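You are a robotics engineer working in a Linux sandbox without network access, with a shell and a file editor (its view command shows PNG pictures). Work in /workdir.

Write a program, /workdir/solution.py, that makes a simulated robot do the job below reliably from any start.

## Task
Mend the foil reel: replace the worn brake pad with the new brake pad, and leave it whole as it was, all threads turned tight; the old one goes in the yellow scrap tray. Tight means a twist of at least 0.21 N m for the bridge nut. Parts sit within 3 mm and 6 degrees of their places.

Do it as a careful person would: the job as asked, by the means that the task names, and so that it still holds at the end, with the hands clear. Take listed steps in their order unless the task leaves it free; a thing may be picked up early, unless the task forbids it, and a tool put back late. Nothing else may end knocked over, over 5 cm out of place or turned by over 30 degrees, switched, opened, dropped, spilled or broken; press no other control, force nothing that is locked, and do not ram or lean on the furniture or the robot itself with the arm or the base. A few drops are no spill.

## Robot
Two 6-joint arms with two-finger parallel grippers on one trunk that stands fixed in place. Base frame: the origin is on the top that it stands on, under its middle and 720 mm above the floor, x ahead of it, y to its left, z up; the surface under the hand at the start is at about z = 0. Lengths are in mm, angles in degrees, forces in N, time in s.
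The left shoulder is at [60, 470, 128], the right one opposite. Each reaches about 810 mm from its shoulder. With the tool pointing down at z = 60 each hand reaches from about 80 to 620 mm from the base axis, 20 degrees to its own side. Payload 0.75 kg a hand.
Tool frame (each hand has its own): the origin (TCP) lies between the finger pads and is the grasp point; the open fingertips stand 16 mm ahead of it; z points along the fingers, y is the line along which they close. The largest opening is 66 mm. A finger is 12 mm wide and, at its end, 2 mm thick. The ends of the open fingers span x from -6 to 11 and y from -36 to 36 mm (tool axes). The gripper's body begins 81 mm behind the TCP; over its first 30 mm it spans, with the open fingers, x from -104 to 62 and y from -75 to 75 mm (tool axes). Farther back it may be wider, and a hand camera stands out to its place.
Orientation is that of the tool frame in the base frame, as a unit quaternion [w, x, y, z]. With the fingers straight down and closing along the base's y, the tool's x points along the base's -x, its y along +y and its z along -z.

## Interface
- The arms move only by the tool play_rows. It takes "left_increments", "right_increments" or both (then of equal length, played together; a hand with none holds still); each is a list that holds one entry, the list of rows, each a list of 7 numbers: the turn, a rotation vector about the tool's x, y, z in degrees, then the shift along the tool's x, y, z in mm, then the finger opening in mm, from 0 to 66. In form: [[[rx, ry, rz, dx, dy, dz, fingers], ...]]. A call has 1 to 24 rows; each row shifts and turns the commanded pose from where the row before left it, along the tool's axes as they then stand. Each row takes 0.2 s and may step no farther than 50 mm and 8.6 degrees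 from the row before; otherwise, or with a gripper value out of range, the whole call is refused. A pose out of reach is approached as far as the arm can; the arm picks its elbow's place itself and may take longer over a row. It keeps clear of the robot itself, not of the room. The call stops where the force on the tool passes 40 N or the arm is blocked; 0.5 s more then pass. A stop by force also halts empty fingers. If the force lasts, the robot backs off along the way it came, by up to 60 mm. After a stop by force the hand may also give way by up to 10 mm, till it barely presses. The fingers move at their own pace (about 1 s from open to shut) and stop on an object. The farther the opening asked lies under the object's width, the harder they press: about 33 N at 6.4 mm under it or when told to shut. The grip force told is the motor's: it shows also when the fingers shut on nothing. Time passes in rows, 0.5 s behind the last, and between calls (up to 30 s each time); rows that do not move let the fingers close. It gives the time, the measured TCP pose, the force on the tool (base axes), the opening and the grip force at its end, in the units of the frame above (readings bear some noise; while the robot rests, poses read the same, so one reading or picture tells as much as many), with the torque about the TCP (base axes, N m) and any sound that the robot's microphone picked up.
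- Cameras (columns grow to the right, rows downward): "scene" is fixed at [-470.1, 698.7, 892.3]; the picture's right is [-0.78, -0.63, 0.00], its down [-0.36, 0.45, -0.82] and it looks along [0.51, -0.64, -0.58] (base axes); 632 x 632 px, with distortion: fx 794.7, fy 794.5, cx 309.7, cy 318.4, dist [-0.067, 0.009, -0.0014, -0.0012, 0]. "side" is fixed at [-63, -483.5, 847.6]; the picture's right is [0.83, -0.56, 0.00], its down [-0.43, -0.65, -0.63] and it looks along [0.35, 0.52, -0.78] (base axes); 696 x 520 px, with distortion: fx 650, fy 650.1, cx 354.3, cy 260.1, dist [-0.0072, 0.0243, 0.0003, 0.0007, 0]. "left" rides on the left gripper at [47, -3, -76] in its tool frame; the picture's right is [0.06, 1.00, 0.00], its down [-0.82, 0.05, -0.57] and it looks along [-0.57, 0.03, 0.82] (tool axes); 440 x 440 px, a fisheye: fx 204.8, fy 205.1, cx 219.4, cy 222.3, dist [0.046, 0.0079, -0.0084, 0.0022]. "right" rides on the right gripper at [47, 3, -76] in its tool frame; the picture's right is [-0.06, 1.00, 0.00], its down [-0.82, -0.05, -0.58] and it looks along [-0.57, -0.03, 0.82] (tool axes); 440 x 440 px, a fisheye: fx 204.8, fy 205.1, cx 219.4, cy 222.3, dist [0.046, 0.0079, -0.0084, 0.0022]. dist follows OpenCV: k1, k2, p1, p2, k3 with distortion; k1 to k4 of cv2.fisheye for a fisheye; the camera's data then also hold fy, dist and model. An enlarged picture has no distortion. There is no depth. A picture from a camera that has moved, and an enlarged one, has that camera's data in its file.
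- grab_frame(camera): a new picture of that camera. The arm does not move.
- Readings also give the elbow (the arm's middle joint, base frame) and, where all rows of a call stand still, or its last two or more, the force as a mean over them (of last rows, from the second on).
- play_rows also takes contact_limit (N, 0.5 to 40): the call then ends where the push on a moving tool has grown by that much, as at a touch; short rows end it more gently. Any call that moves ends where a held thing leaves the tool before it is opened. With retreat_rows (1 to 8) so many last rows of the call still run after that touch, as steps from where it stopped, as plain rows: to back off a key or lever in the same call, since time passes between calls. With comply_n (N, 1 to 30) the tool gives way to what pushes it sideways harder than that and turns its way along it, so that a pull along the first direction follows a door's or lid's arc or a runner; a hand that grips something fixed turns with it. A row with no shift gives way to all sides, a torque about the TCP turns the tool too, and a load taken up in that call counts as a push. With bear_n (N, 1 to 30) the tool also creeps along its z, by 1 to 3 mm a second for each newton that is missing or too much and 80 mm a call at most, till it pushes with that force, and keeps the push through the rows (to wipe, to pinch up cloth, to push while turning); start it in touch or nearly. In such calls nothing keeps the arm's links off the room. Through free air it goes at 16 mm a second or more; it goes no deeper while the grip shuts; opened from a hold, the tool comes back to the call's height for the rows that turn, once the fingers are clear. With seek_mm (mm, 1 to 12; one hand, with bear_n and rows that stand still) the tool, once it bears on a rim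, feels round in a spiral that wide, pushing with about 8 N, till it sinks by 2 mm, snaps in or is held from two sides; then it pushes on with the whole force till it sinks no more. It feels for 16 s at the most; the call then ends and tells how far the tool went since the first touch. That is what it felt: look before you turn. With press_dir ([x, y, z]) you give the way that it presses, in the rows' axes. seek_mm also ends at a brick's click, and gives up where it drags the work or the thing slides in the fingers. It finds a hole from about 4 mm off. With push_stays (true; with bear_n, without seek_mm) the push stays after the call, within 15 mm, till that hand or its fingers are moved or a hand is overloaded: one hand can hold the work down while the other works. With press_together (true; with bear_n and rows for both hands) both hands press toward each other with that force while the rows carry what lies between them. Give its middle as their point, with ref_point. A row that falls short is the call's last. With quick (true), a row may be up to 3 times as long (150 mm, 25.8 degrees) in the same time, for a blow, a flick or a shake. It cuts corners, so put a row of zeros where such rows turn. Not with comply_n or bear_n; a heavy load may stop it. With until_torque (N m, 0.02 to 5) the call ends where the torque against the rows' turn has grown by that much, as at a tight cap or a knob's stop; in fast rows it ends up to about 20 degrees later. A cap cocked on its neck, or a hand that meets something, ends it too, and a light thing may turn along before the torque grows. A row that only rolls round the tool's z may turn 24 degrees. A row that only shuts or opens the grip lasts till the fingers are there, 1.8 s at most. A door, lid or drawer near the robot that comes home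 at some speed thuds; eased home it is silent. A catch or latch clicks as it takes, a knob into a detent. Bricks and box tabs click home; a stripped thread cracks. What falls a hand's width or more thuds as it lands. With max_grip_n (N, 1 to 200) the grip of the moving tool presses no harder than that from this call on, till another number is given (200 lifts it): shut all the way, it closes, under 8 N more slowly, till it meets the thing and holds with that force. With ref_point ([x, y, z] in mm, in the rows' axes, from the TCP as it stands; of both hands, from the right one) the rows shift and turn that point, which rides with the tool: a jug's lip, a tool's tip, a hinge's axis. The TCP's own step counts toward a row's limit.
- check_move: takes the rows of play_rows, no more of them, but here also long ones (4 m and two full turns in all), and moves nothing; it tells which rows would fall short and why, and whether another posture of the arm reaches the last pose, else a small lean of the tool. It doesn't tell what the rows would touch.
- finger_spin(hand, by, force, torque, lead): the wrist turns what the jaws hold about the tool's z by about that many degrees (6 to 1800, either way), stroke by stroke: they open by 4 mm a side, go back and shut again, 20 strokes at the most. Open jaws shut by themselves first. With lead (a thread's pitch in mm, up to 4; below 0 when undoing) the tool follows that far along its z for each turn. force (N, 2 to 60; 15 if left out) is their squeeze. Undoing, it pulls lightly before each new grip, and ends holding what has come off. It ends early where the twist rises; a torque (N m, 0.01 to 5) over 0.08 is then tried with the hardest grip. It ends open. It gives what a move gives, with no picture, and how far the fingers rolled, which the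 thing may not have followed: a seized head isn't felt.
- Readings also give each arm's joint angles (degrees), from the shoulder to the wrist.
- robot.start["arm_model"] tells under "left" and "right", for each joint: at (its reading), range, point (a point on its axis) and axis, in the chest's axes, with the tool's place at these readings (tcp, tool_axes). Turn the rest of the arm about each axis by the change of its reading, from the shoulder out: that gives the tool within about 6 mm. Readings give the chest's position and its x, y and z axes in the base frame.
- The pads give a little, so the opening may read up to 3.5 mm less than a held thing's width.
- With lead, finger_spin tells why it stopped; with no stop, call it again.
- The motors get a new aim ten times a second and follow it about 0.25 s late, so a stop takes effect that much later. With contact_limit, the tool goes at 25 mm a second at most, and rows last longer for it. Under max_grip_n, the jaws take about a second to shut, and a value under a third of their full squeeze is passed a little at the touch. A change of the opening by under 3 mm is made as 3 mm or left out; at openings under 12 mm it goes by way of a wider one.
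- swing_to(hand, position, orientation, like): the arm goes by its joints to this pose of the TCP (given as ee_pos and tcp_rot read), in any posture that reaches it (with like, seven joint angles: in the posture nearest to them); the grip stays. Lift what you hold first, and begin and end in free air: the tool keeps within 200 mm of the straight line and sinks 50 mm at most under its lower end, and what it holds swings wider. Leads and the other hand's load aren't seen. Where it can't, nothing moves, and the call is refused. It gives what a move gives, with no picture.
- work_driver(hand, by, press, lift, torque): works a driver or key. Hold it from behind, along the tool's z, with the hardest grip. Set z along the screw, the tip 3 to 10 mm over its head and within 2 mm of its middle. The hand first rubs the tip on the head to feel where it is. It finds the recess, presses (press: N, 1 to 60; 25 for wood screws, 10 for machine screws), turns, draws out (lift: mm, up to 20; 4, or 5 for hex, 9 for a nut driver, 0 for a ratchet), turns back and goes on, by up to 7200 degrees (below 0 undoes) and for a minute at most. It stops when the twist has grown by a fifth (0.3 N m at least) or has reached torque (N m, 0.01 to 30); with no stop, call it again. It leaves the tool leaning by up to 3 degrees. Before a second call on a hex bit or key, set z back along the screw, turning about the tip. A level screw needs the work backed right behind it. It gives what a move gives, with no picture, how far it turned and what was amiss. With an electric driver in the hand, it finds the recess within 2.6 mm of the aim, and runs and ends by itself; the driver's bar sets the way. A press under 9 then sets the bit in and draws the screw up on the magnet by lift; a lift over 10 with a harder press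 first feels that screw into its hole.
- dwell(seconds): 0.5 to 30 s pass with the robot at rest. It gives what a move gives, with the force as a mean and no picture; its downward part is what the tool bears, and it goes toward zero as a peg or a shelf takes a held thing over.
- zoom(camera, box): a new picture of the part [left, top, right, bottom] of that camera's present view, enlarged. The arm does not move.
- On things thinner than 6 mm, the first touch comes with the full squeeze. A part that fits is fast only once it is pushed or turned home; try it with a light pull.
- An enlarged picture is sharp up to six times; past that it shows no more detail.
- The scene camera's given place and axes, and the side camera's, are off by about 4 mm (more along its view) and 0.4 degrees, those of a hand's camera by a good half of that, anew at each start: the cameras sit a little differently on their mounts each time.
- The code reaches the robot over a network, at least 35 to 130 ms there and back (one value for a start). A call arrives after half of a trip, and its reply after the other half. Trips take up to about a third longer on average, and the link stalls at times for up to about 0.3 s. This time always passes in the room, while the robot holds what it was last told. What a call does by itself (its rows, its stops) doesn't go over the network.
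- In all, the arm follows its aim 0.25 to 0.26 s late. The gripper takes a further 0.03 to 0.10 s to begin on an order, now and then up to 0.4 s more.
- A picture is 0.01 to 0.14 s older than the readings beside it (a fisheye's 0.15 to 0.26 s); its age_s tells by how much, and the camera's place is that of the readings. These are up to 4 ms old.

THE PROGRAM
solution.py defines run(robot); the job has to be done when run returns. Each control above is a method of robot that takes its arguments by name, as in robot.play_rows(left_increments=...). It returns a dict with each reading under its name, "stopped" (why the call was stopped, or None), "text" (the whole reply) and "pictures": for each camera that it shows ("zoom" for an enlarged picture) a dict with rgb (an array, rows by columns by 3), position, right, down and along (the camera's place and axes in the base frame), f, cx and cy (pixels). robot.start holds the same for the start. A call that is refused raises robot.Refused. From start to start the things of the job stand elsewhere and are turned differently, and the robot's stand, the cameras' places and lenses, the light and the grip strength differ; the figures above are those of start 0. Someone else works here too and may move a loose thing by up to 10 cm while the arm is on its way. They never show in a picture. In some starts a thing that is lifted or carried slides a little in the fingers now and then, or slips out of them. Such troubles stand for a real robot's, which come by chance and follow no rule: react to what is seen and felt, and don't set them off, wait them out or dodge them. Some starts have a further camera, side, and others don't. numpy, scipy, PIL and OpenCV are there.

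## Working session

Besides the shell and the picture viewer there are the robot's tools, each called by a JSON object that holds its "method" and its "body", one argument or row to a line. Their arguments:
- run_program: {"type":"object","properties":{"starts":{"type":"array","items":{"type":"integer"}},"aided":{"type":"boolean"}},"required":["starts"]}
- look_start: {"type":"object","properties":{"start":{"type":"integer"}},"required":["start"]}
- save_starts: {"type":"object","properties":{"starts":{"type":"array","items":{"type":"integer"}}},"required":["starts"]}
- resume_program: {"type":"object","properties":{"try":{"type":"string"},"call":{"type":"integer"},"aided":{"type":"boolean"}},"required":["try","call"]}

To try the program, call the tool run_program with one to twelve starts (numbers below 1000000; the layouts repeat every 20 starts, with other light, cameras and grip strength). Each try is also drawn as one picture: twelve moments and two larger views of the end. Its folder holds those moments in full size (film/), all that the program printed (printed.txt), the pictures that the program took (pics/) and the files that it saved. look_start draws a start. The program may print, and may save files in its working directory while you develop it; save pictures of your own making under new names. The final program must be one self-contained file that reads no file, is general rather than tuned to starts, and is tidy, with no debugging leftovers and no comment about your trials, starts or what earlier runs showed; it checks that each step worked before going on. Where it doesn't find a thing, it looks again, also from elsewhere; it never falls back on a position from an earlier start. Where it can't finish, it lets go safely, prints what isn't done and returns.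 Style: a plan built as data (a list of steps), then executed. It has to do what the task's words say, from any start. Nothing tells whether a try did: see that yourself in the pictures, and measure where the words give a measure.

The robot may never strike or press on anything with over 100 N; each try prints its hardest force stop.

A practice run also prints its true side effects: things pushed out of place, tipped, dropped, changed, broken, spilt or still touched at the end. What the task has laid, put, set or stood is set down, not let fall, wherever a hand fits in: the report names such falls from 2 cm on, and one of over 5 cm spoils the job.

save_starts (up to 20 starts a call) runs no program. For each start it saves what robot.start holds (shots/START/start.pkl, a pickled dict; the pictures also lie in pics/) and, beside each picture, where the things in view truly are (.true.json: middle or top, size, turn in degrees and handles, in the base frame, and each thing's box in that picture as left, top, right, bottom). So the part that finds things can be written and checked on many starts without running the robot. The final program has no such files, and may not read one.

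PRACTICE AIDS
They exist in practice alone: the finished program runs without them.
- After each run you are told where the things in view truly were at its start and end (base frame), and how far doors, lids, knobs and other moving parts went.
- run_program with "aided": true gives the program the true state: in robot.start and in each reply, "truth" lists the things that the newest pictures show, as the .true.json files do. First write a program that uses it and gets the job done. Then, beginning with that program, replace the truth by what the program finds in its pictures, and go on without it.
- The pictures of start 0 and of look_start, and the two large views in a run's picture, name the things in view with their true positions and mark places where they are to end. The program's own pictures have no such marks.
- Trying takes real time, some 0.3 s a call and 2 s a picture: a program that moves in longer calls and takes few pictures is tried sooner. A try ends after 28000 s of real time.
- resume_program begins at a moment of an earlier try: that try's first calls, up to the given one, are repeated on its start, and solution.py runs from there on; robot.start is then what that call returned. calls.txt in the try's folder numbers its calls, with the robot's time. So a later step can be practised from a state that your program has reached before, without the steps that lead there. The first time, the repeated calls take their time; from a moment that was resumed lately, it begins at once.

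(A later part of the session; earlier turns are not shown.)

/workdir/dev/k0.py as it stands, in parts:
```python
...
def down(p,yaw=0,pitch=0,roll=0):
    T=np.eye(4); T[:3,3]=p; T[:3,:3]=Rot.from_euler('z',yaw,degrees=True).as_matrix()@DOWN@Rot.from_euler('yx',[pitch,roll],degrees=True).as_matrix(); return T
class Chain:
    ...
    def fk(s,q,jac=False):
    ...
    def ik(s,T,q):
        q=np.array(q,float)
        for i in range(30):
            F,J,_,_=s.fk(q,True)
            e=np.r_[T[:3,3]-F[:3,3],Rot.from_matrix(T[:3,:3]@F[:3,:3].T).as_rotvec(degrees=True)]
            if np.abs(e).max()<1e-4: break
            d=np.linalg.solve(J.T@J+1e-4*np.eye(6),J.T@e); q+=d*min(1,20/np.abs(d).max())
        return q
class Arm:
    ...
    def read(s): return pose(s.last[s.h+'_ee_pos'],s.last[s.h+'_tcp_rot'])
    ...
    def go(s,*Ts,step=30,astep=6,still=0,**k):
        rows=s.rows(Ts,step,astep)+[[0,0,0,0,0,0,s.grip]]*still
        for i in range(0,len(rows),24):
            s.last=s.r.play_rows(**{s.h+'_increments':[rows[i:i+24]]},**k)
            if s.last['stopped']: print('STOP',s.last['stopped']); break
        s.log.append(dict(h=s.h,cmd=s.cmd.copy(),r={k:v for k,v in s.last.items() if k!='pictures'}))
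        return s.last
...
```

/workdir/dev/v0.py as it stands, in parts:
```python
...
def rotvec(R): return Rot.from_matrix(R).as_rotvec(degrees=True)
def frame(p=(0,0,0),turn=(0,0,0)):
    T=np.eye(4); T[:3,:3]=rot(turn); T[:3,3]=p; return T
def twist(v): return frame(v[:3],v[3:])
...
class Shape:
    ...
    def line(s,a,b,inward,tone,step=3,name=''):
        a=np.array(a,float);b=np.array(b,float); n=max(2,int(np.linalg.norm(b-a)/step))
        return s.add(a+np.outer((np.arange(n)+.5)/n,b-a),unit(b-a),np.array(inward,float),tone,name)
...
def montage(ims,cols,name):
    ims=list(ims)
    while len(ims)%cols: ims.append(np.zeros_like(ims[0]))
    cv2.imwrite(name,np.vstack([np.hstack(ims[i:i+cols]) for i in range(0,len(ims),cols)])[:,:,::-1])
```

View /workdir/pics/a.png

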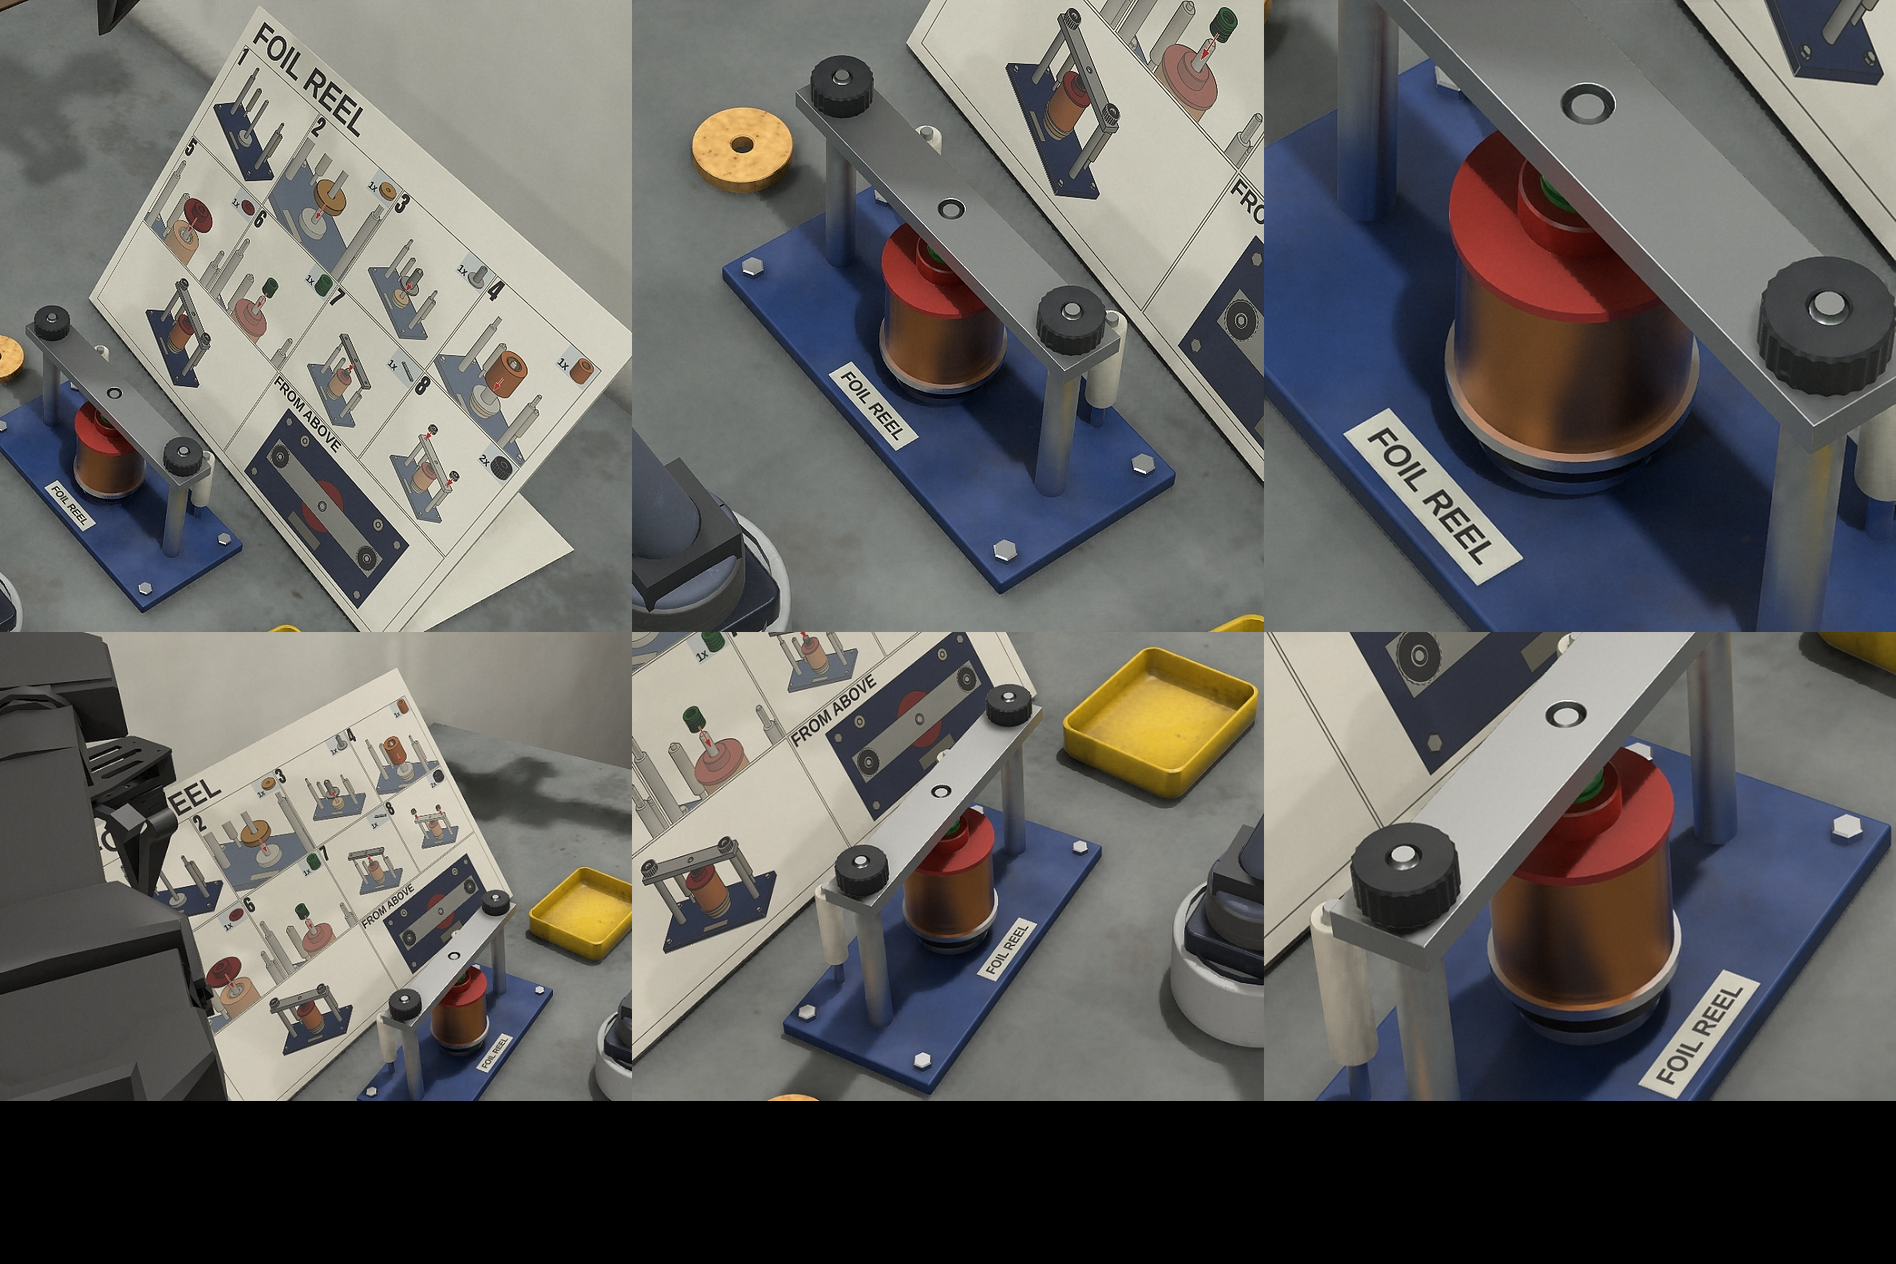

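```bash
cd /workdir; cat > dev/cal4.py <<'E'
import sys,pickle; sys.path.insert(0,'dev')
from m0 import *; from k0 import Chain
np.set_printoptions(precision=2,suppress=True,linewidth=190)
out=pickle.load(open('dev/cal2.pkl','rb'))
rows=[]
def err(A,B): return np.r_[A[:3,3]-B[:3,3],rotvec(A[:3,:3]@B[:3,:3].T)]
D={}
for (s,h),L in out.items():
    ch=Chain(L[0]['model']); prev=None
    for o in L:
        q=np.array(o['l']['r'][h+'_joint angles'])[ch.idx]; q=ch.ik(o['tool'],q); qc=ch.ik(o['l']['cmd'],q)
        o['q']=q; o['qc']=qc
        T,J,A,P=ch.fk(q,True)
        # gravity torques
        mass=[(0.5*(P[1]+P[2]),.8,2),(0.5*(P[2]+P[4]),.9,3),(0.6*P[4]+.4*T[:3,3],.9,6)]
        o['g']=np.array([sum(A[j]@np.cross(p-P[j],[0,0,-9.8*m])/1000 for p,m,n in mass if j<n) for j in range(6)])
        if prev is None: o['dir']=np.sign(qc-q)*0
        else:
            d=err(o['tool'],prev['tool']); o['dir']=np.tanh(np.linalg.solve(J,d)/1.)
        prev=o
    D[s,h]=(ch,L)
def solve(use):
    keys=list(D); 
    per=dict(off=6,base=3,tool=6,baserot=3); sh=dict(grav=6,back=6,gain=6,lag=6,toolsh=6)
    idx={};n=0
    for k in keys:
        for u in use:
            if u in per: idx[k,u]=slice(n,n+per[u]); n+=per[u]
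    for u in use:
        if u in sh: idx[u]=slice(n,n+sh[u]); n+=sh[u]
    x=np.zeros(n)
    for it in range(3):
        As=[];bs=[]
        for k in keys:
            ch,L=D[k]
            for o in L:
                g=lambda u:x[idx[k,u]] if (k,u) in idx else x[idx[u]] if u in idx else np.zeros(per.get(u,6))
                lag=np.clip(o['qc']-o['q'],-1.5,1.5)*(np.abs(o['qc']-o['q']).max()<3)
                q=o['q']+g('off')+g('grav')*o['g']+g('back')*o['dir']+g('gain')*(o['q']-ch.q0)/100+g('lag')*lag
                T,J,_,_=ch.fk(q,True); T=frame(g('base'),g('baserot'))@T@twist(g('tool')+g('toolsh'))
                A=np.zeros((6,n)); R=np.kron(np.eye(2),T[:3,:3])
                for u,M in dict(off=J,base=np.eye(6)[:,:3],tool=R,toolsh=R,baserot=np.vstack([np.cross(np.eye(3),T[:3,3]).T*np.pi/180,np.eye(3)]),grav=J*o['g'],back=J*o['dir'],gain=J*(o['q']-ch.q0)/100,lag=J*lag).items():
                    if (k,u) in idx: A[:,idx[k,u]]=M
                    elif u in idx: A[:,idx[u]]=M
                As.append(A);bs.append(err(o['true'],T))
        w=np.tile([1,1,1,3,3,3],len(bs)); A=np.vstack(As)*w[:,None]; b=np.concatenate(bs)*w
        x+=np.linalg.solve(A.T@A+.02*np.eye(n),A.T@b-.02*x)
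    print(use,'rms',np.sqrt(np.mean(np.array(bs)**2,0)))
    for u in use:
        if u in sh: print('    ',u,x[idx[u]])
    return x,idx,np.array(bs)
for use in (['off'],['off','base'],['off','tool'],['off','base','tool'],['off','grav'],['off','back'],['off','base','grav','back'],['off','base','grav','back','gain','lag','toolsh'],['off','base','baserot','tool','grav','back']):
    x,idx,bs=solve(use)
    if use in(['off','base','grav','back'],['off','base','baserot','tool','grav','back']):
        for k in D: print('      ',k,*[x[idx[k,u]] for u in use if (k,u) in idx])
E
python dev/cal4.py
```

```text
['off'] rms [0.63 0.7  0.79 0.21 0.23 0.17]
['off', 'base'] rms [0.51 0.59 0.65 0.2  0.22 0.14]
['off', 'tool'] rms [0.53 0.63 0.8  0.16 0.21 0.15]
['off', 'base', 'tool'] rms [0.46 0.53 0.65 0.16 0.2  0.14]
['off', 'grav'] rms [0.65 0.71 0.71 0.22 0.21 0.16]
     grav [ 0.    0.05  0.27  0.79  0.05 -0.01]
['off', 'back'] rms [0.59 0.69 0.77 0.21 0.21 0.15]
     back [-0.03  0.   -0.03 -0.07 -0.04 -0.1 ]
['off', 'base', 'grav', 'back'] rms [0.49 0.55 0.63 0.21 0.2  0.13]
     grav [ 0.    0.02  0.27  0.52 -0.11  0.01]
     back [-0.04 -0.01 -0.03 -0.05 -0.03 -0.09]
       (2, 'left') [-0.37  1.41 -2.48  0.11  3.06  1.34] [2.29 4.47 4.34]
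       (2, 'right') [-0.34  0.96 -1.41 -0.29  1.17  2.1 ] [-0.74 -2.34  7.01]
       (4, 'left') [ 0.98  0.29 -1.27 -2.72 -3.16 -4.26] [-11.39  -1.99   1.52]
       (4, 'right') [-0.06  1.34 -2.88 -0.71  1.98  0.63] [-0.4  -1.89  6.04]
       (9, 'left') [ 0.09  0.45 -1.81 -0.28 -0.09  1.2 ] [-2.12  0.75  2.19]
       (9, 'right') [-1.04  0.42 -2.26  2.78  1.25  0.94] [-0.4  -2.39  2.44]
       (10, 'left') [-0.07  0.39 -2.13  0.04 -1.59  6.04] [-7.5   0.32  2.76]
       (10, 'right') [ 2.11  0.25 -1.06 -6.66 -0.3  -2.87] [-0.76  6.68  1.33]
['off', 'base', 'grav', 'back', 'gain', 'lag', 'toolsh'] rms [0.4  0.46 0.59 0.16 0.18 0.15]
     grav [ 0.   -0.18  0.52  1.34 -0.65 -0.  ]
     back [-0.01 -0.   -0.02 -0.04 -0.02 -0.08]
     gain [-2.17  1.92  0.22  0.43 -0.14  0.01]
     lag [-0.01 -0.05 -0.08  0.11 -0.04 -0.09]
     toolsh [-0.34 -0.07 -1.17 -0.1   0.13 -0.34]
['off', 'base', 'baserot', 'tool', 'grav', 'back'] rms [0.39 0.45 0.55 0.14 0.13 0.12]
     grav [ 0.   -0.02  0.1   0.43  0.25  0.02]
     back [-0.03 -0.01 -0.03 -0.04 -0.02 -0.07]
       (2, 'left') [-1.02  0.68 -1.23  0.81  2.64  0.7 ] [ 1.27  8.45 -1.13] [ 1.03 -0.39 -0.81] [ 0.02 -0.13  1.46  0.03  0.02 -0.7 ]
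       (2, 'right') [-0.48 -0.28 -0.55  0.36  0.91  1.12] [ 1.05 -7.98 -4.09] [-1.77 -0.02  0.21] [-0.06 -0.71  1.3  -0.13 -0.01  1.02]
       (4, 'left') [ 2.41 -0.34 -0.83 -2.12 -3.73 -1.95] [ 0.01  2.62 -5.67] [1.6  0.48 1.89] [-0.27 -0.08  1.73 -0.21 -0.05  2.75]
       (4, 'right') [ 0.28  0.22 -1.97 -0.31  1.04 -0.1 ] [ 1.13 -9.16 -3.2 ] [-2.15  0.36 -0.67] [-1.12 -0.21  2.01 -0.18  0.42  0.49]
       (9, 'left') [ 0.68 -0.33 -0.93 -0.36 -0.66  0.57] [ 0.59  4.41 -4.06] [1.4  0.44 0.71] [-0.41  0.27  0.95  0.08  0.25 -0.52]
       (9, 'right') [-0.83 -0.07 -1.33  2.76  0.7   0.3 ] [ 0.72 -4.56 -2.88] [-0.97  0.09 -0.45] [-0.71 -0.27  0.36 -0.09  0.51  0.38]
       (10, 'left') [ 1.24  0.1  -1.29 -0.21 -2.27  2.87] [ 0.21  3.25 -1.46] [1.02 0.37 1.37] [-0.83  0.18 -0.76 -0.14  0.1  -3.05]
       (10, 'right') [ 2.28 -0.44 -0.41 -6.68 -0.59 -0.97] [-0.65  1.92 -6.72] [-1.42  0.4  -0.02] [ 0.62 -0.66 -0.12 -0.22  0.04 -1.7 ]
```

```bash
cd /workdir; cat > solution.py <<'E'
import sys; sys.path.insert(0,'/workdir/dev')
from k0 import *
def run(robot):
    log=[]; out={}
    print(robot.start['arm_model']['left']['range'],robot.start['arm_model']['right']['range'])
    A={h:Arm(robot,h,log) for h in ('left','right')}
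    for h,sg in (('right',-1),('left',1)):
        a=A[h]; T=a.cmd.copy(); T[2,3]=320
        a.go(T,down([200,sg*330,200],0))
    for h,sg,p in (('left',1,[200,-30,200]),('right',-1,[180,-60,190])):
        a=A[h]; ch=Chain(robot.start['arm_model'][h])
        a.go(down(p,0),still=2)
        q=lambda:np.array(a.last[h+'_joint angles'])[ch.idx]
        q0=ch.ik(a.cmd,q()); R=[]
        seq=np.r_[np.arange(0,1.6,.3),np.arange(1.5,-1.6,-.15),np.arange(-1.5,1.6,.15),[0,1.5,-1.5,1.5,0,-1.5,-.5,.5,1,1.2]]
        for s in seq:
            qc=q0+s*np.array([.5,1,1,.6,.6,.6])
            a.go(ch.fk(qc)); R.append(np.r_[qc,ch.ik(a.read(),q()),a.last['time_s']])
        a.go(a.cmd,still=5); R.append(np.r_[qc,ch.ik(a.read(),q()),a.last['time_s']])
        out[h]=np.array(R)
        T=a.cmd@np.eye(4); qq=Rot.from_matrix(T[:3,:3]).as_quat()
        r=robot.swing_to(hand=h,position=[float(x) for x in T[:3,3]],orientation=[float(x) for x in qq[[3,0,1,2]]],like=a.last[h+'_joint angles']); a.last=r
        print(r['text'][:300]); print(qc-ch.ik(a.read(),q()))
        a.go(a.cmd,still=3); print(qc-ch.ik(a.read(),q()))
        print(robot.check_move(**{h+'_increments':[[[0,0,0,0,-sg*300,0,66],[0,0,0,200,0,0,66]]]}))
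        a.go(down([200,sg*330,200],0))
    pickle.dump(out,open('fr.pkl','wb'))
E
```

```text
(no output)
```

{"method": "run_program", "body": {
  "starts": [2,7,11,14]
}}

```text
start 2: the program ran to its end; ended at 122 s after 130 calls; force stops 0; side effects: none; picture: runs/007_start2/film.png
truly, at the start (base frame, mm): new brake pad middle [170.0, 214.0, 5.0], turned 61.0 degrees; reel hub middle [130.0, 0.0, 54.0], turned -90.0 degrees; narrow foil roll middle [130.0, 0.0, 57.0], turned -90.0 degrees; reel flange middle [130.0, 0.0, 89.0], turned -90.0 degrees; brake spring middle [130.0, 0.0, 104.0], turned -90.0 degrees; bridge bar middle [130.0, 0.0, 117.0], turned -90.0 degrees; bridge nut middle [130.0, 80.0, 129.0], turned -90.0 degrees; bridge nut middle [130.0, -80.0, 129.0], turned -90.0 degrees; worn brake pad middle [130.0, 0.0, 23.0], turned -90.0 degrees; yellow scrap tray top [122.0, -198.0, 4.0], turned -162.0 degrees; leaflet middle [397.0, -55.0, 133.0], turned -90.0 degrees; yellow scrap tray middle [122.0, -198.0, 14.0], turned -162.0 degrees
truly, at the end (base frame, mm): new brake pad middle [170.0, 214.0, 5.0], turned 61.0 degrees; reel hub middle [130.0, 0.0, 54.0], turned -90.0 degrees; narrow foil roll middle [130.0, 0.0, 57.0], turned -90.0 degrees; reel flange middle [130.0, 0.0, 89.0], turned -90.0 degrees; brake spring middle [130.0, 0.0, 104.0], turned -90.0 degrees; bridge bar middle [130.0, 0.0, 117.0], turned -90.0 degrees; bridge nut middle [130.0, 80.0, 129.0], turned -90.0 degrees; bridge nut middle [130.0, -80.0, 129.0], turned -90.0 degrees; worn brake pad middle [130.0, 0.0, 23.0], turned -90.0 degrees; yellow scrap tray top [122.0, -198.0, 4.0], turned -162.0 degrees; yellow scrap tray middle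 [122.0, -198.0, 14.0], turned -162.0 degrees; leaflet middle [397.0, -55.0, 133.0], turned -90.0 degrees
[[-175.0, 175.0], [-104.0, 70.0], [0.0, 0.0], [2.0, 178.0], [-175.0, 175.0], [-105.0, 126.0], [-175.0, 175.0]] [[-175.0, 175.0], [-104.0, 70.0], [0.0, 0.0], [2.0, 178.0], [-175.0, 175.0], [-105.0, 126.0], [-175.0, 175.0]]
time_s: 59.6
left_ee_pos: [192.1, -28.2, 178.0]
left_tcp_rot: [-0.015, 0.0, 0.999, 0.03]
left_force: [0.8, -3.7, 3.6]
left_ft_torque: [0.11, -0.02, -0.04]
left_opening: 65.9
left_gripper_force: 0.1
left_joint angles: [74.9, 38.3, 0.0, 42.0, 0.8, 103.4, 75.0]
left_elbow: [121.2, 245.0, 327.0]
right_e
[ 0.10307451 -0.57319583 -0.01524543 -0.0625243  -0.05999571  0.06364598]
[ 0.09261139 -0.53264245 -0.18465279 -0.06278708  0.06899337  0.05495554]
{'stopped': None, 'text': 'left hand would fall short: row 1, 2 (row 1: the arm is stretched; short by 275.0 mm and 0.0 degrees; no clear posture reaches the last pose from here)', 'left hand would fall short': 'row 1, 2 (row 1: the arm is stretched; short by 275.0 mm and 0.0 degrees; no clear posture reaches the last pose from here)', 'pictures': {}}
time_s: 117.8
left_ee_pos: [200.1, 332.2, 195.0]
left_tcp_rot: [-0.006, -0.001, 1.0, 0.005]
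left_force: [0.1, -0.3, 0.2]
left_ft_torque: [0.02, -0.02, 0.02]
left_opening: 65.9
left_gripper_force: 0.0
left_joint angles: [44.5, -30.1, 0.0, 124.5, 0.1, 86.6, 44.6]
left_elbow: [-10.9, 538.8, 416.9]
righ
[ 0.18672382 -0.39140202 -0.12890182  0.04996945  0.11740099  0.12694842]
[ 0.16718613 -0.43744031 -0.16249992  0.07936305  0.08348509  0.10523179]
{'stopped': None, 'text': "right hand would fall short: row 1, 2 (row 1: the arm would meet the robot's body; short by 213.0 mm and 0.0 degrees; no clear posture reaches the last pose from here)", 'right hand would fall short': "row 1, 2 (row 1: the arm would meet the robot's body; short by 213.0 mm and 0.0 degrees; no clear posture reaches the last pose from here)", 'pictures': {}}

start 7: the program ran to its end; ended at 119 s after 130 calls; force stops 0; side effects: none; picture: runs/007_start7/film.png
truly, at the start (base frame, mm): new brake pad middle [262.0, 179.0, 5.0], turned -129.0 degrees; reel hub middle [180.0, 50.0, 54.0], turned -90.0 degrees; narrow foil roll middle [180.0, 50.0, 57.0], turned -90.0 degrees; reel flange middle [180.0, 50.0, 89.0], turned -90.0 degrees; brake spring middle [180.0, 50.0, 104.0], turned -90.0 degrees; bridge bar middle [180.0, 50.0, 117.0], turned -90.0 degrees; bridge nut middle [180.0, 130.0, 129.0], turned -90.0 degrees; bridge nut middle [180.0, -30.0, 129.0], turned -90.0 degrees; worn brake pad middle [180.0, 50.0, 23.0], turned -90.0 degrees; yellow scrap tray top [123.0, -201.0, 4.0], turned -68.0 degrees; leaflet middle [438.0, -7.0, 133.0], turned -89.0 degrees; yellow scrap tray middle [123.0, -201.0, 14.0], turned -68.0 degrees
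truly, at the end (base frame, mm): new brake pad middle [262.0, 179.0, 5.0], turned -129.0 degrees; reel hub middle [180.0, 50.0, 54.0], turned -90.0 degrees; narrow foil roll middle [180.0, 50.0, 57.0], turned -90.0 degrees; reel flange middle [180.0, 50.0, 89.0], turned -90.0 degrees; brake spring middle [180.0, 50.0, 104.0], turned -90.0 degrees; bridge bar middle [180.0, 50.0, 117.0], turned -90.0 degrees; bridge nut middle [180.0, 130.0, 129.0], turned -90.0 degrees; bridge nut middle [180.0, -30.0, 129.0], turned -90.0 degrees; worn brake pad middle [180.0, 50.0, 23.0], turned -90.0 degrees; yellow scrap tray top [123.0, -201.0, 4.0], turned -68.0 degrees; yellow scrap tray middle [123.0, -201.0, 14.0], turned -68.0 degrees; leaflet middle [438.0, -7.0, 133.0], turned -89.0 degrees
[[-175.0, 175.0], [-104.0, 70.0], [0.0, 0.0], [2.0, 178.0], [-175.0, 175.0], [-105.0, 126.0], [-175.0, 175.0]] [[-175.0, 175.0], [-104.0, 70.0], [0.0, 0.0], [2.0, 178.0], [-175.0, 175.0], [-105.0, 126.0], [-175.0, 175.0]]
time_s: 57.8
left_ee_pos: [228.5, -14.4, 188.1]
left_tcp_rot: [-0.002, -0.06, 0.998, 0.029]
left_force: [5.6, 8.3, 12.0]
left_ft_torque: [-2.66, -0.31, 1.65]
left_opening: 66.0
left_gripper_force: 0.0
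left_joint angles: [71.1, 37.4, 0.0, 41.6, -0.7, 104.2, 77.8]
left_elbow: [133.9, 252.9, 330.0]
rig
[ 3.87892948  0.31049395  0.39258197  1.40692941 -0.84299029 -2.73209296]
[ 3.85371296  0.29319786  0.34097772  1.43705236 -0.88466081 -2.75087599]
{'stopped': None, 'text': 'left hand would fall short: row 1, 2 (row 1: the arm would meet the other arm; short by 284.0 mm and 0.0 degrees; no clear posture reaches the last pose from here)', 'left hand would fall short': 'row 1, 2 (row 1: the arm would meet the other arm; short by 284.0 mm and 0.0 degrees; no clear posture reaches the last pose from here)', 'pictures': {}}
time_s: 115.1
left_ee_pos: [199.8, 329.5, 196.1]
left_tcp_rot: [-0.008, 0.001, 1.0, 0.005]
left_force: [0.8, -1.5, 0.3]
left_ft_torque: [-0.06, 0.02, 0.04]
left_opening: 66.0
left_gripper_force: 0.0
left_joint angles: [44.9, -29.8, 0.0, 124.1, 0.2, 86.8, 44.7]
left_elbow: [-9.1, 539.1, 418.0]
right_
[ 0.19152382 -1.71538983  0.0724593   0.32383707 -0.11810991  0.34339333]
[ 0.19503987 -1.55671553 -0.19401134  0.29259578  0.09974586  0.3508451 ]
{'stopped': None, 'text': "right hand would fall short: row 1, 2 (row 1: the arm would meet the robot's body; short by 213.0 mm and 0.0 degrees; no clear posture reaches the last pose from here)", 'right hand would fall short': "row 1, 2 (row 1: the arm would meet the robot's body; short by 213.0 mm and 0.0 degrees; no clear posture reaches the last pose from here)", 'pictures': {}}

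start 11: the program crashed; ended at 61 s after 63 calls; force stops 0; side effects: none; picture: runs/007_start11/film.png
truly, at the start (base frame, mm): new brake pad middle [425.0, 246.0, 5.0], turned 99.0 degrees; reel hub middle [230.0, 50.0, 54.0], turned -90.0 degrees; narrow foil roll middle [230.0, 50.0, 57.0], turned -90.0 degrees; reel flange middle [230.0, 50.0, 89.0], turned -90.0 degrees; bridge bar middle [230.0, 50.0, 117.0], turned -90.0 degrees; bridge nut middle [230.0, 130.0, 129.0], turned -90.0 degrees; bridge nut middle [230.0, -30.0, 129.0], turned -90.0 degrees; yellow scrap tray top [147.0, -157.0, 4.0], turned -122.0 degrees; leaflet middle [505.0, -46.0, 133.0], turned -92.0 degrees; yellow scrap tray middle [147.0, -157.0, 14.0], turned -122.0 degrees
truly, at the end (base frame, mm): new brake pad middle [425.0, 246.0, 5.0], turned 99.0 degrees; reel hub middle [230.0, 50.0, 54.0], turned -90.0 degrees; narrow foil roll middle [230.0, 50.0, 57.0], turned -90.0 degrees; reel flange middle [230.0, 50.0, 89.0], turned -90.0 degrees; bridge bar middle [230.0, 50.0, 117.0], turned -90.0 degrees; bridge nut middle [230.0, 130.0, 129.0], turned -90.0 degrees; bridge nut middle [230.0, -30.0, 129.0], turned -90.0 degrees; yellow scrap tray top [147.0, -157.0, 4.0], turned -122.0 degrees; yellow scrap tray middle [147.0, -157.0, 14.0], turned -122.0 degrees; leaflet middle [505.0, -46.0, 133.0], turned -92.0 degrees
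[[-175.0, 175.0], [-104.0, 70.0], [0.0, 0.0], [2.0, 178.0], [-175.0, 175.0], [-105.0, 126.0], [-175.0, 175.0]] [[-175.0, 175.0], [-104.0, 70.0], [0.0, 0.0], [2.0, 178.0], [-175.0, 175.0], [-105.0, 126.0], [-175.0, 175.0]]
Traceback (most recent call last):
  File "solution.py", line 22, in run
    r=robot.swing_to(hand=h,position=[float(x) for x in T[:3,3]],orientation=[float(x) for x in qq[[3,0,1,2]]],like=a.last[h+'_joint angles']); a.last=r
Refused: it found no way there; nothing moved

start 14: the program ran to its end; ended at 123 s after 130 calls; force stops 0; side effects: none; picture: runs/007_start14/film.png
truly, at the start (base frame, mm): new brake pad middle [291.0, -18.0, 5.0], turned 24.0 degrees; reel hub middle [180.0, 0.0, 54.0], turned -90.0 degrees; narrow foil roll middle [180.0, 0.0, 57.0], turned -90.0 degrees; reel flange middle [180.0, 0.0, 89.0], turned -90.0 degrees; brake spring middle [180.0, 0.0, 104.0], turned -90.0 degrees; bridge bar middle [180.0, 0.0, 117.0], turned -90.0 degrees; bridge nut middle [180.0, 80.0, 129.0], turned -90.0 degrees; bridge nut middle [180.0, -80.0, 129.0], turned -90.0 degrees; worn brake pad middle [180.0, 0.0, 23.0], turned -90.0 degrees; yellow scrap tray top [240.0, -247.0, 4.0], turned -111.0 degrees; leaflet middle [441.0, -3.0, 133.0], turned -90.0 degrees; yellow scrap tray middle [240.0, -247.0, 14.0], turned -111.0 degrees
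truly, at the end (base frame, mm): new brake pad middle [291.0, -18.0, 5.0], turned 24.0 degrees; reel hub middle [180.0, 0.0, 54.0], turned -90.0 degrees; narrow foil roll middle [180.0, 0.0, 57.0], turned -90.0 degrees; reel flange middle [180.0, 0.0, 89.0], turned -90.0 degrees; brake spring middle [180.0, 0.0, 104.0], turned -90.0 degrees; bridge bar middle [180.0, 0.0, 117.0], turned -90.0 degrees; bridge nut middle [180.0, 80.0, 129.0], turned -90.0 degrees; bridge nut middle [180.0, -80.0, 129.0], turned -90.0 degrees; worn brake pad middle [180.0, 0.0, 23.0], turned -90.0 degrees; yellow scrap tray top [240.0, -247.0, 4.0], turned -111.0 degrees; yellow scrap tray middle [240.0, -247.0, 14.0], turned -111.0 degrees; leaflet middle [441.0, -3.0, 133.0], turned -90.0 degrees
[[-175.0, 175.0], [-104.0, 70.0], [0.0, 0.0], [2.0, 178.0], [-175.0, 175.0], [-105.0, 126.0], [-175.0, 175.0]] [[-175.0, 175.0], [-104.0, 70.0], [0.0, 0.0], [2.0, 178.0], [-175.0, 175.0], [-105.0, 126.0], [-175.0, 175.0]]
time_s: 60.5
left_ee_pos: [192.8, -27.6, 177.8]
left_tcp_rot: [-0.012, 0.0, 0.999, 0.031]
left_force: [-0.1, -0.8, 2.8]
left_ft_torque: [0.11, -0.03, 0.1]
left_opening: 65.9
left_gripper_force: 0.0
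left_joint angles: [74.9, 38.3, 0.0, 42.1, 0.5, 103.5, 75.0]
left_elbow: [121.2, 245.0, 327.2]
right_e
[ 0.05645415 -0.44645142 -0.27805338  0.30686507  0.05490517  0.09326728]
[ 0.04701086 -0.52817049 -0.68311098  0.11035584  0.37179512  0.04893288]
{'stopped': None, 'text': 'left hand would fall short: row 1, 2 (row 1: the arm is stretched; short by 275.0 mm and 0.0 degrees; no clear posture reaches the last pose from here)', 'left hand would fall short': 'row 1, 2 (row 1: the arm is stretched; short by 275.0 mm and 0.0 degrees; no clear posture reaches the last pose from here)', 'pictures': {}}
time_s: 118.8
left_ee_pos: [198.2, 330.5, 195.5]
left_tcp_rot: [-0.006, -0.001, 1.0, 0.006]
left_force: [0.2, -1.3, 0.3]
left_ft_torque: [-0.01, 0.0, 0.04]
left_opening: 65.9
left_gripper_force: 0.0
left_joint angles: [45.3, -30.2, 0.0, 124.4, 0.0, 86.8, 45.3]
left_elbow: [-10.0, 541.2, 416.9]
right
[ 0.10558153 -0.32193972 -0.26881081  0.29588386  0.13735667  0.02758296]
[ 0.11675304 -0.42029453 -0.23306657  0.2485053  -0.05180775  0.04164773]
{'stopped': None, 'text': "right hand would fall short: row 1, 2 (row 1: the arm would meet the robot's body; short by 214.0 mm and 0.0 degrees; no clear posture reaches the last pose from here)", 'right hand would fall short': "row 1, 2 (row 1: the arm would meet the robot's body; short by 214.0 mm and 0.0 degrees; no clear posture reaches the last pose from here)", 'pictures': {}}
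```

View /workdir/runs/007_start7/film.png

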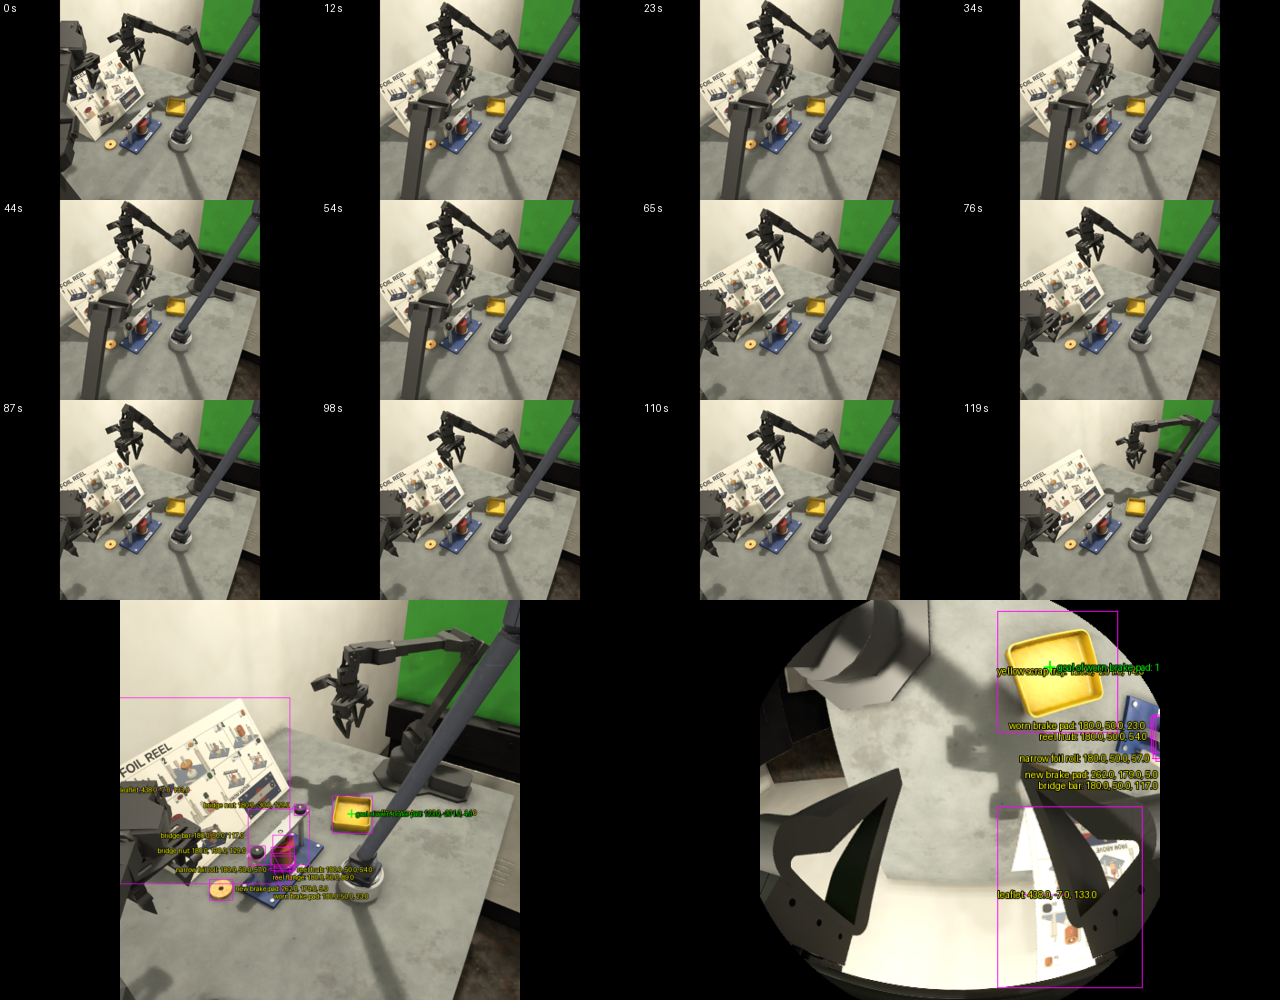

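```bash
cd /workdir; head -12 runs/007_start7/calls.txt; head -12 runs/007_start11/calls.txt; ls runs/007_start7/film; python - <<'E'
import pickle,numpy as np
import matplotlib; matplotlib.use('Agg'); import matplotlib.pyplot as plt
fig,ax=plt.subplots(6,6,figsize=(18,14)); i=0
for s in (2,7,14):
    d=pickle.load(open(f'runs/007_start{s}/fr.pkl','rb'))
    for h in d:
        R=d[h]
        for j in range(6):
            ax[i,j].plot(R[:,j]-R[0,j],R[:,j]-R[:,6+j],'.-'); ax[i,j].grid(); ax[i,j].set_title(f'{s} {h} j{j}')
        i+=1
plt.tight_layout(); plt.savefig('pics/a.png',dpi=80)
E
```

```text
1 1.0 s play_rows
2 3.0 s play_rows
3 6.5 s play_rows
4 7.3 s play_rows
5 8.1 s play_rows
6 8.9 s play_rows
7 9.7 s play_rows
8 10.5 s play_rows
9 11.4 s play_rows
10 12.2 s play_rows
11 13.0 s play_rows
12 13.8 s play_rows
1 1.0 s play_rows
2 3.1 s play_rows
3 6.5 s play_rows
4 7.4 s play_rows
5 8.3 s play_rows
6 9.1 s play_rows
7 10.0 s play_rows
8 10.9 s play_rows
9 11.7 s play_rows
10 12.6 s play_rows
11 13.5 s play_rows
12 14.6 s play_rows
00_0s.png
01_12s.png
02_23s.png
03_34s.png
04_44s.png
05_54s.png
06_65s.png
07_76s.png
08_87s.png
09_98s.png
10_110s.png
11_119s.pngTraceback (most recent call last):
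  File "<stdin>", line 2, in <module>
ModuleNotFoundError: No module named 'matplotlib'
```

```bash
cd /workdir; cat > dev/plot.py <<'E'
import numpy as np,cv2
def panel(series,title='',w=310,h=220,ylim=None,xlim=None):
    im=np.full((h,w,3),255,np.uint8)
    X=np.concatenate([np.asarray(s[0],float) for s in series]);Y=np.concatenate([np.asarray(s[1],float) for s in series])
    x0,x1=xlim or (X.min(),X.max()+1e-9); y0,y1=ylim or (Y.min(),Y.max()+1e-9)
    f=lambda x,y:(int(35+(x-x0)/(x1-x0)*(w-45)),int(h-20-(y-y0)/(y1-y0)*(h-40)))
    for y in np.linspace(y0,y1,5):
        cv2.line(im,f(x0,y),f(x1,y),(220,220,220)); cv2.putText(im,f'{y:.2f}',(0,f(x0,y)[1]+4),0,.33,(0,0,0))
    for x in np.linspace(x0,x1,5):
        cv2.line(im,f(x,y0),f(x,y1),(220,220,220)); cv2.putText(im,f'{x:.1f}',(f(x,y0)[0]-12,h-6),0,.33,(0,0,0))
    for s,c in zip(series,[(200,0,0),(0,140,0),(0,0,220),(200,120,0),(150,0,150),(0,150,150)]*3):
        P=[f(x,y) for x,y in zip(s[0],s[1])]
        for a,b in zip(P,P[1:]): cv2.line(im,a,b,c,1,cv2.LINE_AA)
        for a in P: cv2.circle(im,a,2,c,-1)
    cv2.putText(im,title,(40,13),0,.45,(0,0,0)); return im
E
python - <<'E'
import sys,pickle; sys.path.insert(0,'dev')
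from plot import *; from v0 import montage
ims=[]
for s in (2,14):
    d=pickle.load(open(f'runs/007_start{s}/fr.pkl','rb'))
    for h in d:
        R=d[h]
        for j in range(6):
            ims.append(panel([(R[:,j]-R[0,j],R[:,j]-R[:,6+j])],f'{s} {h} j{j}'))
montage(ims,6,'pics/a.png')
E
```

```text
(no output)
```

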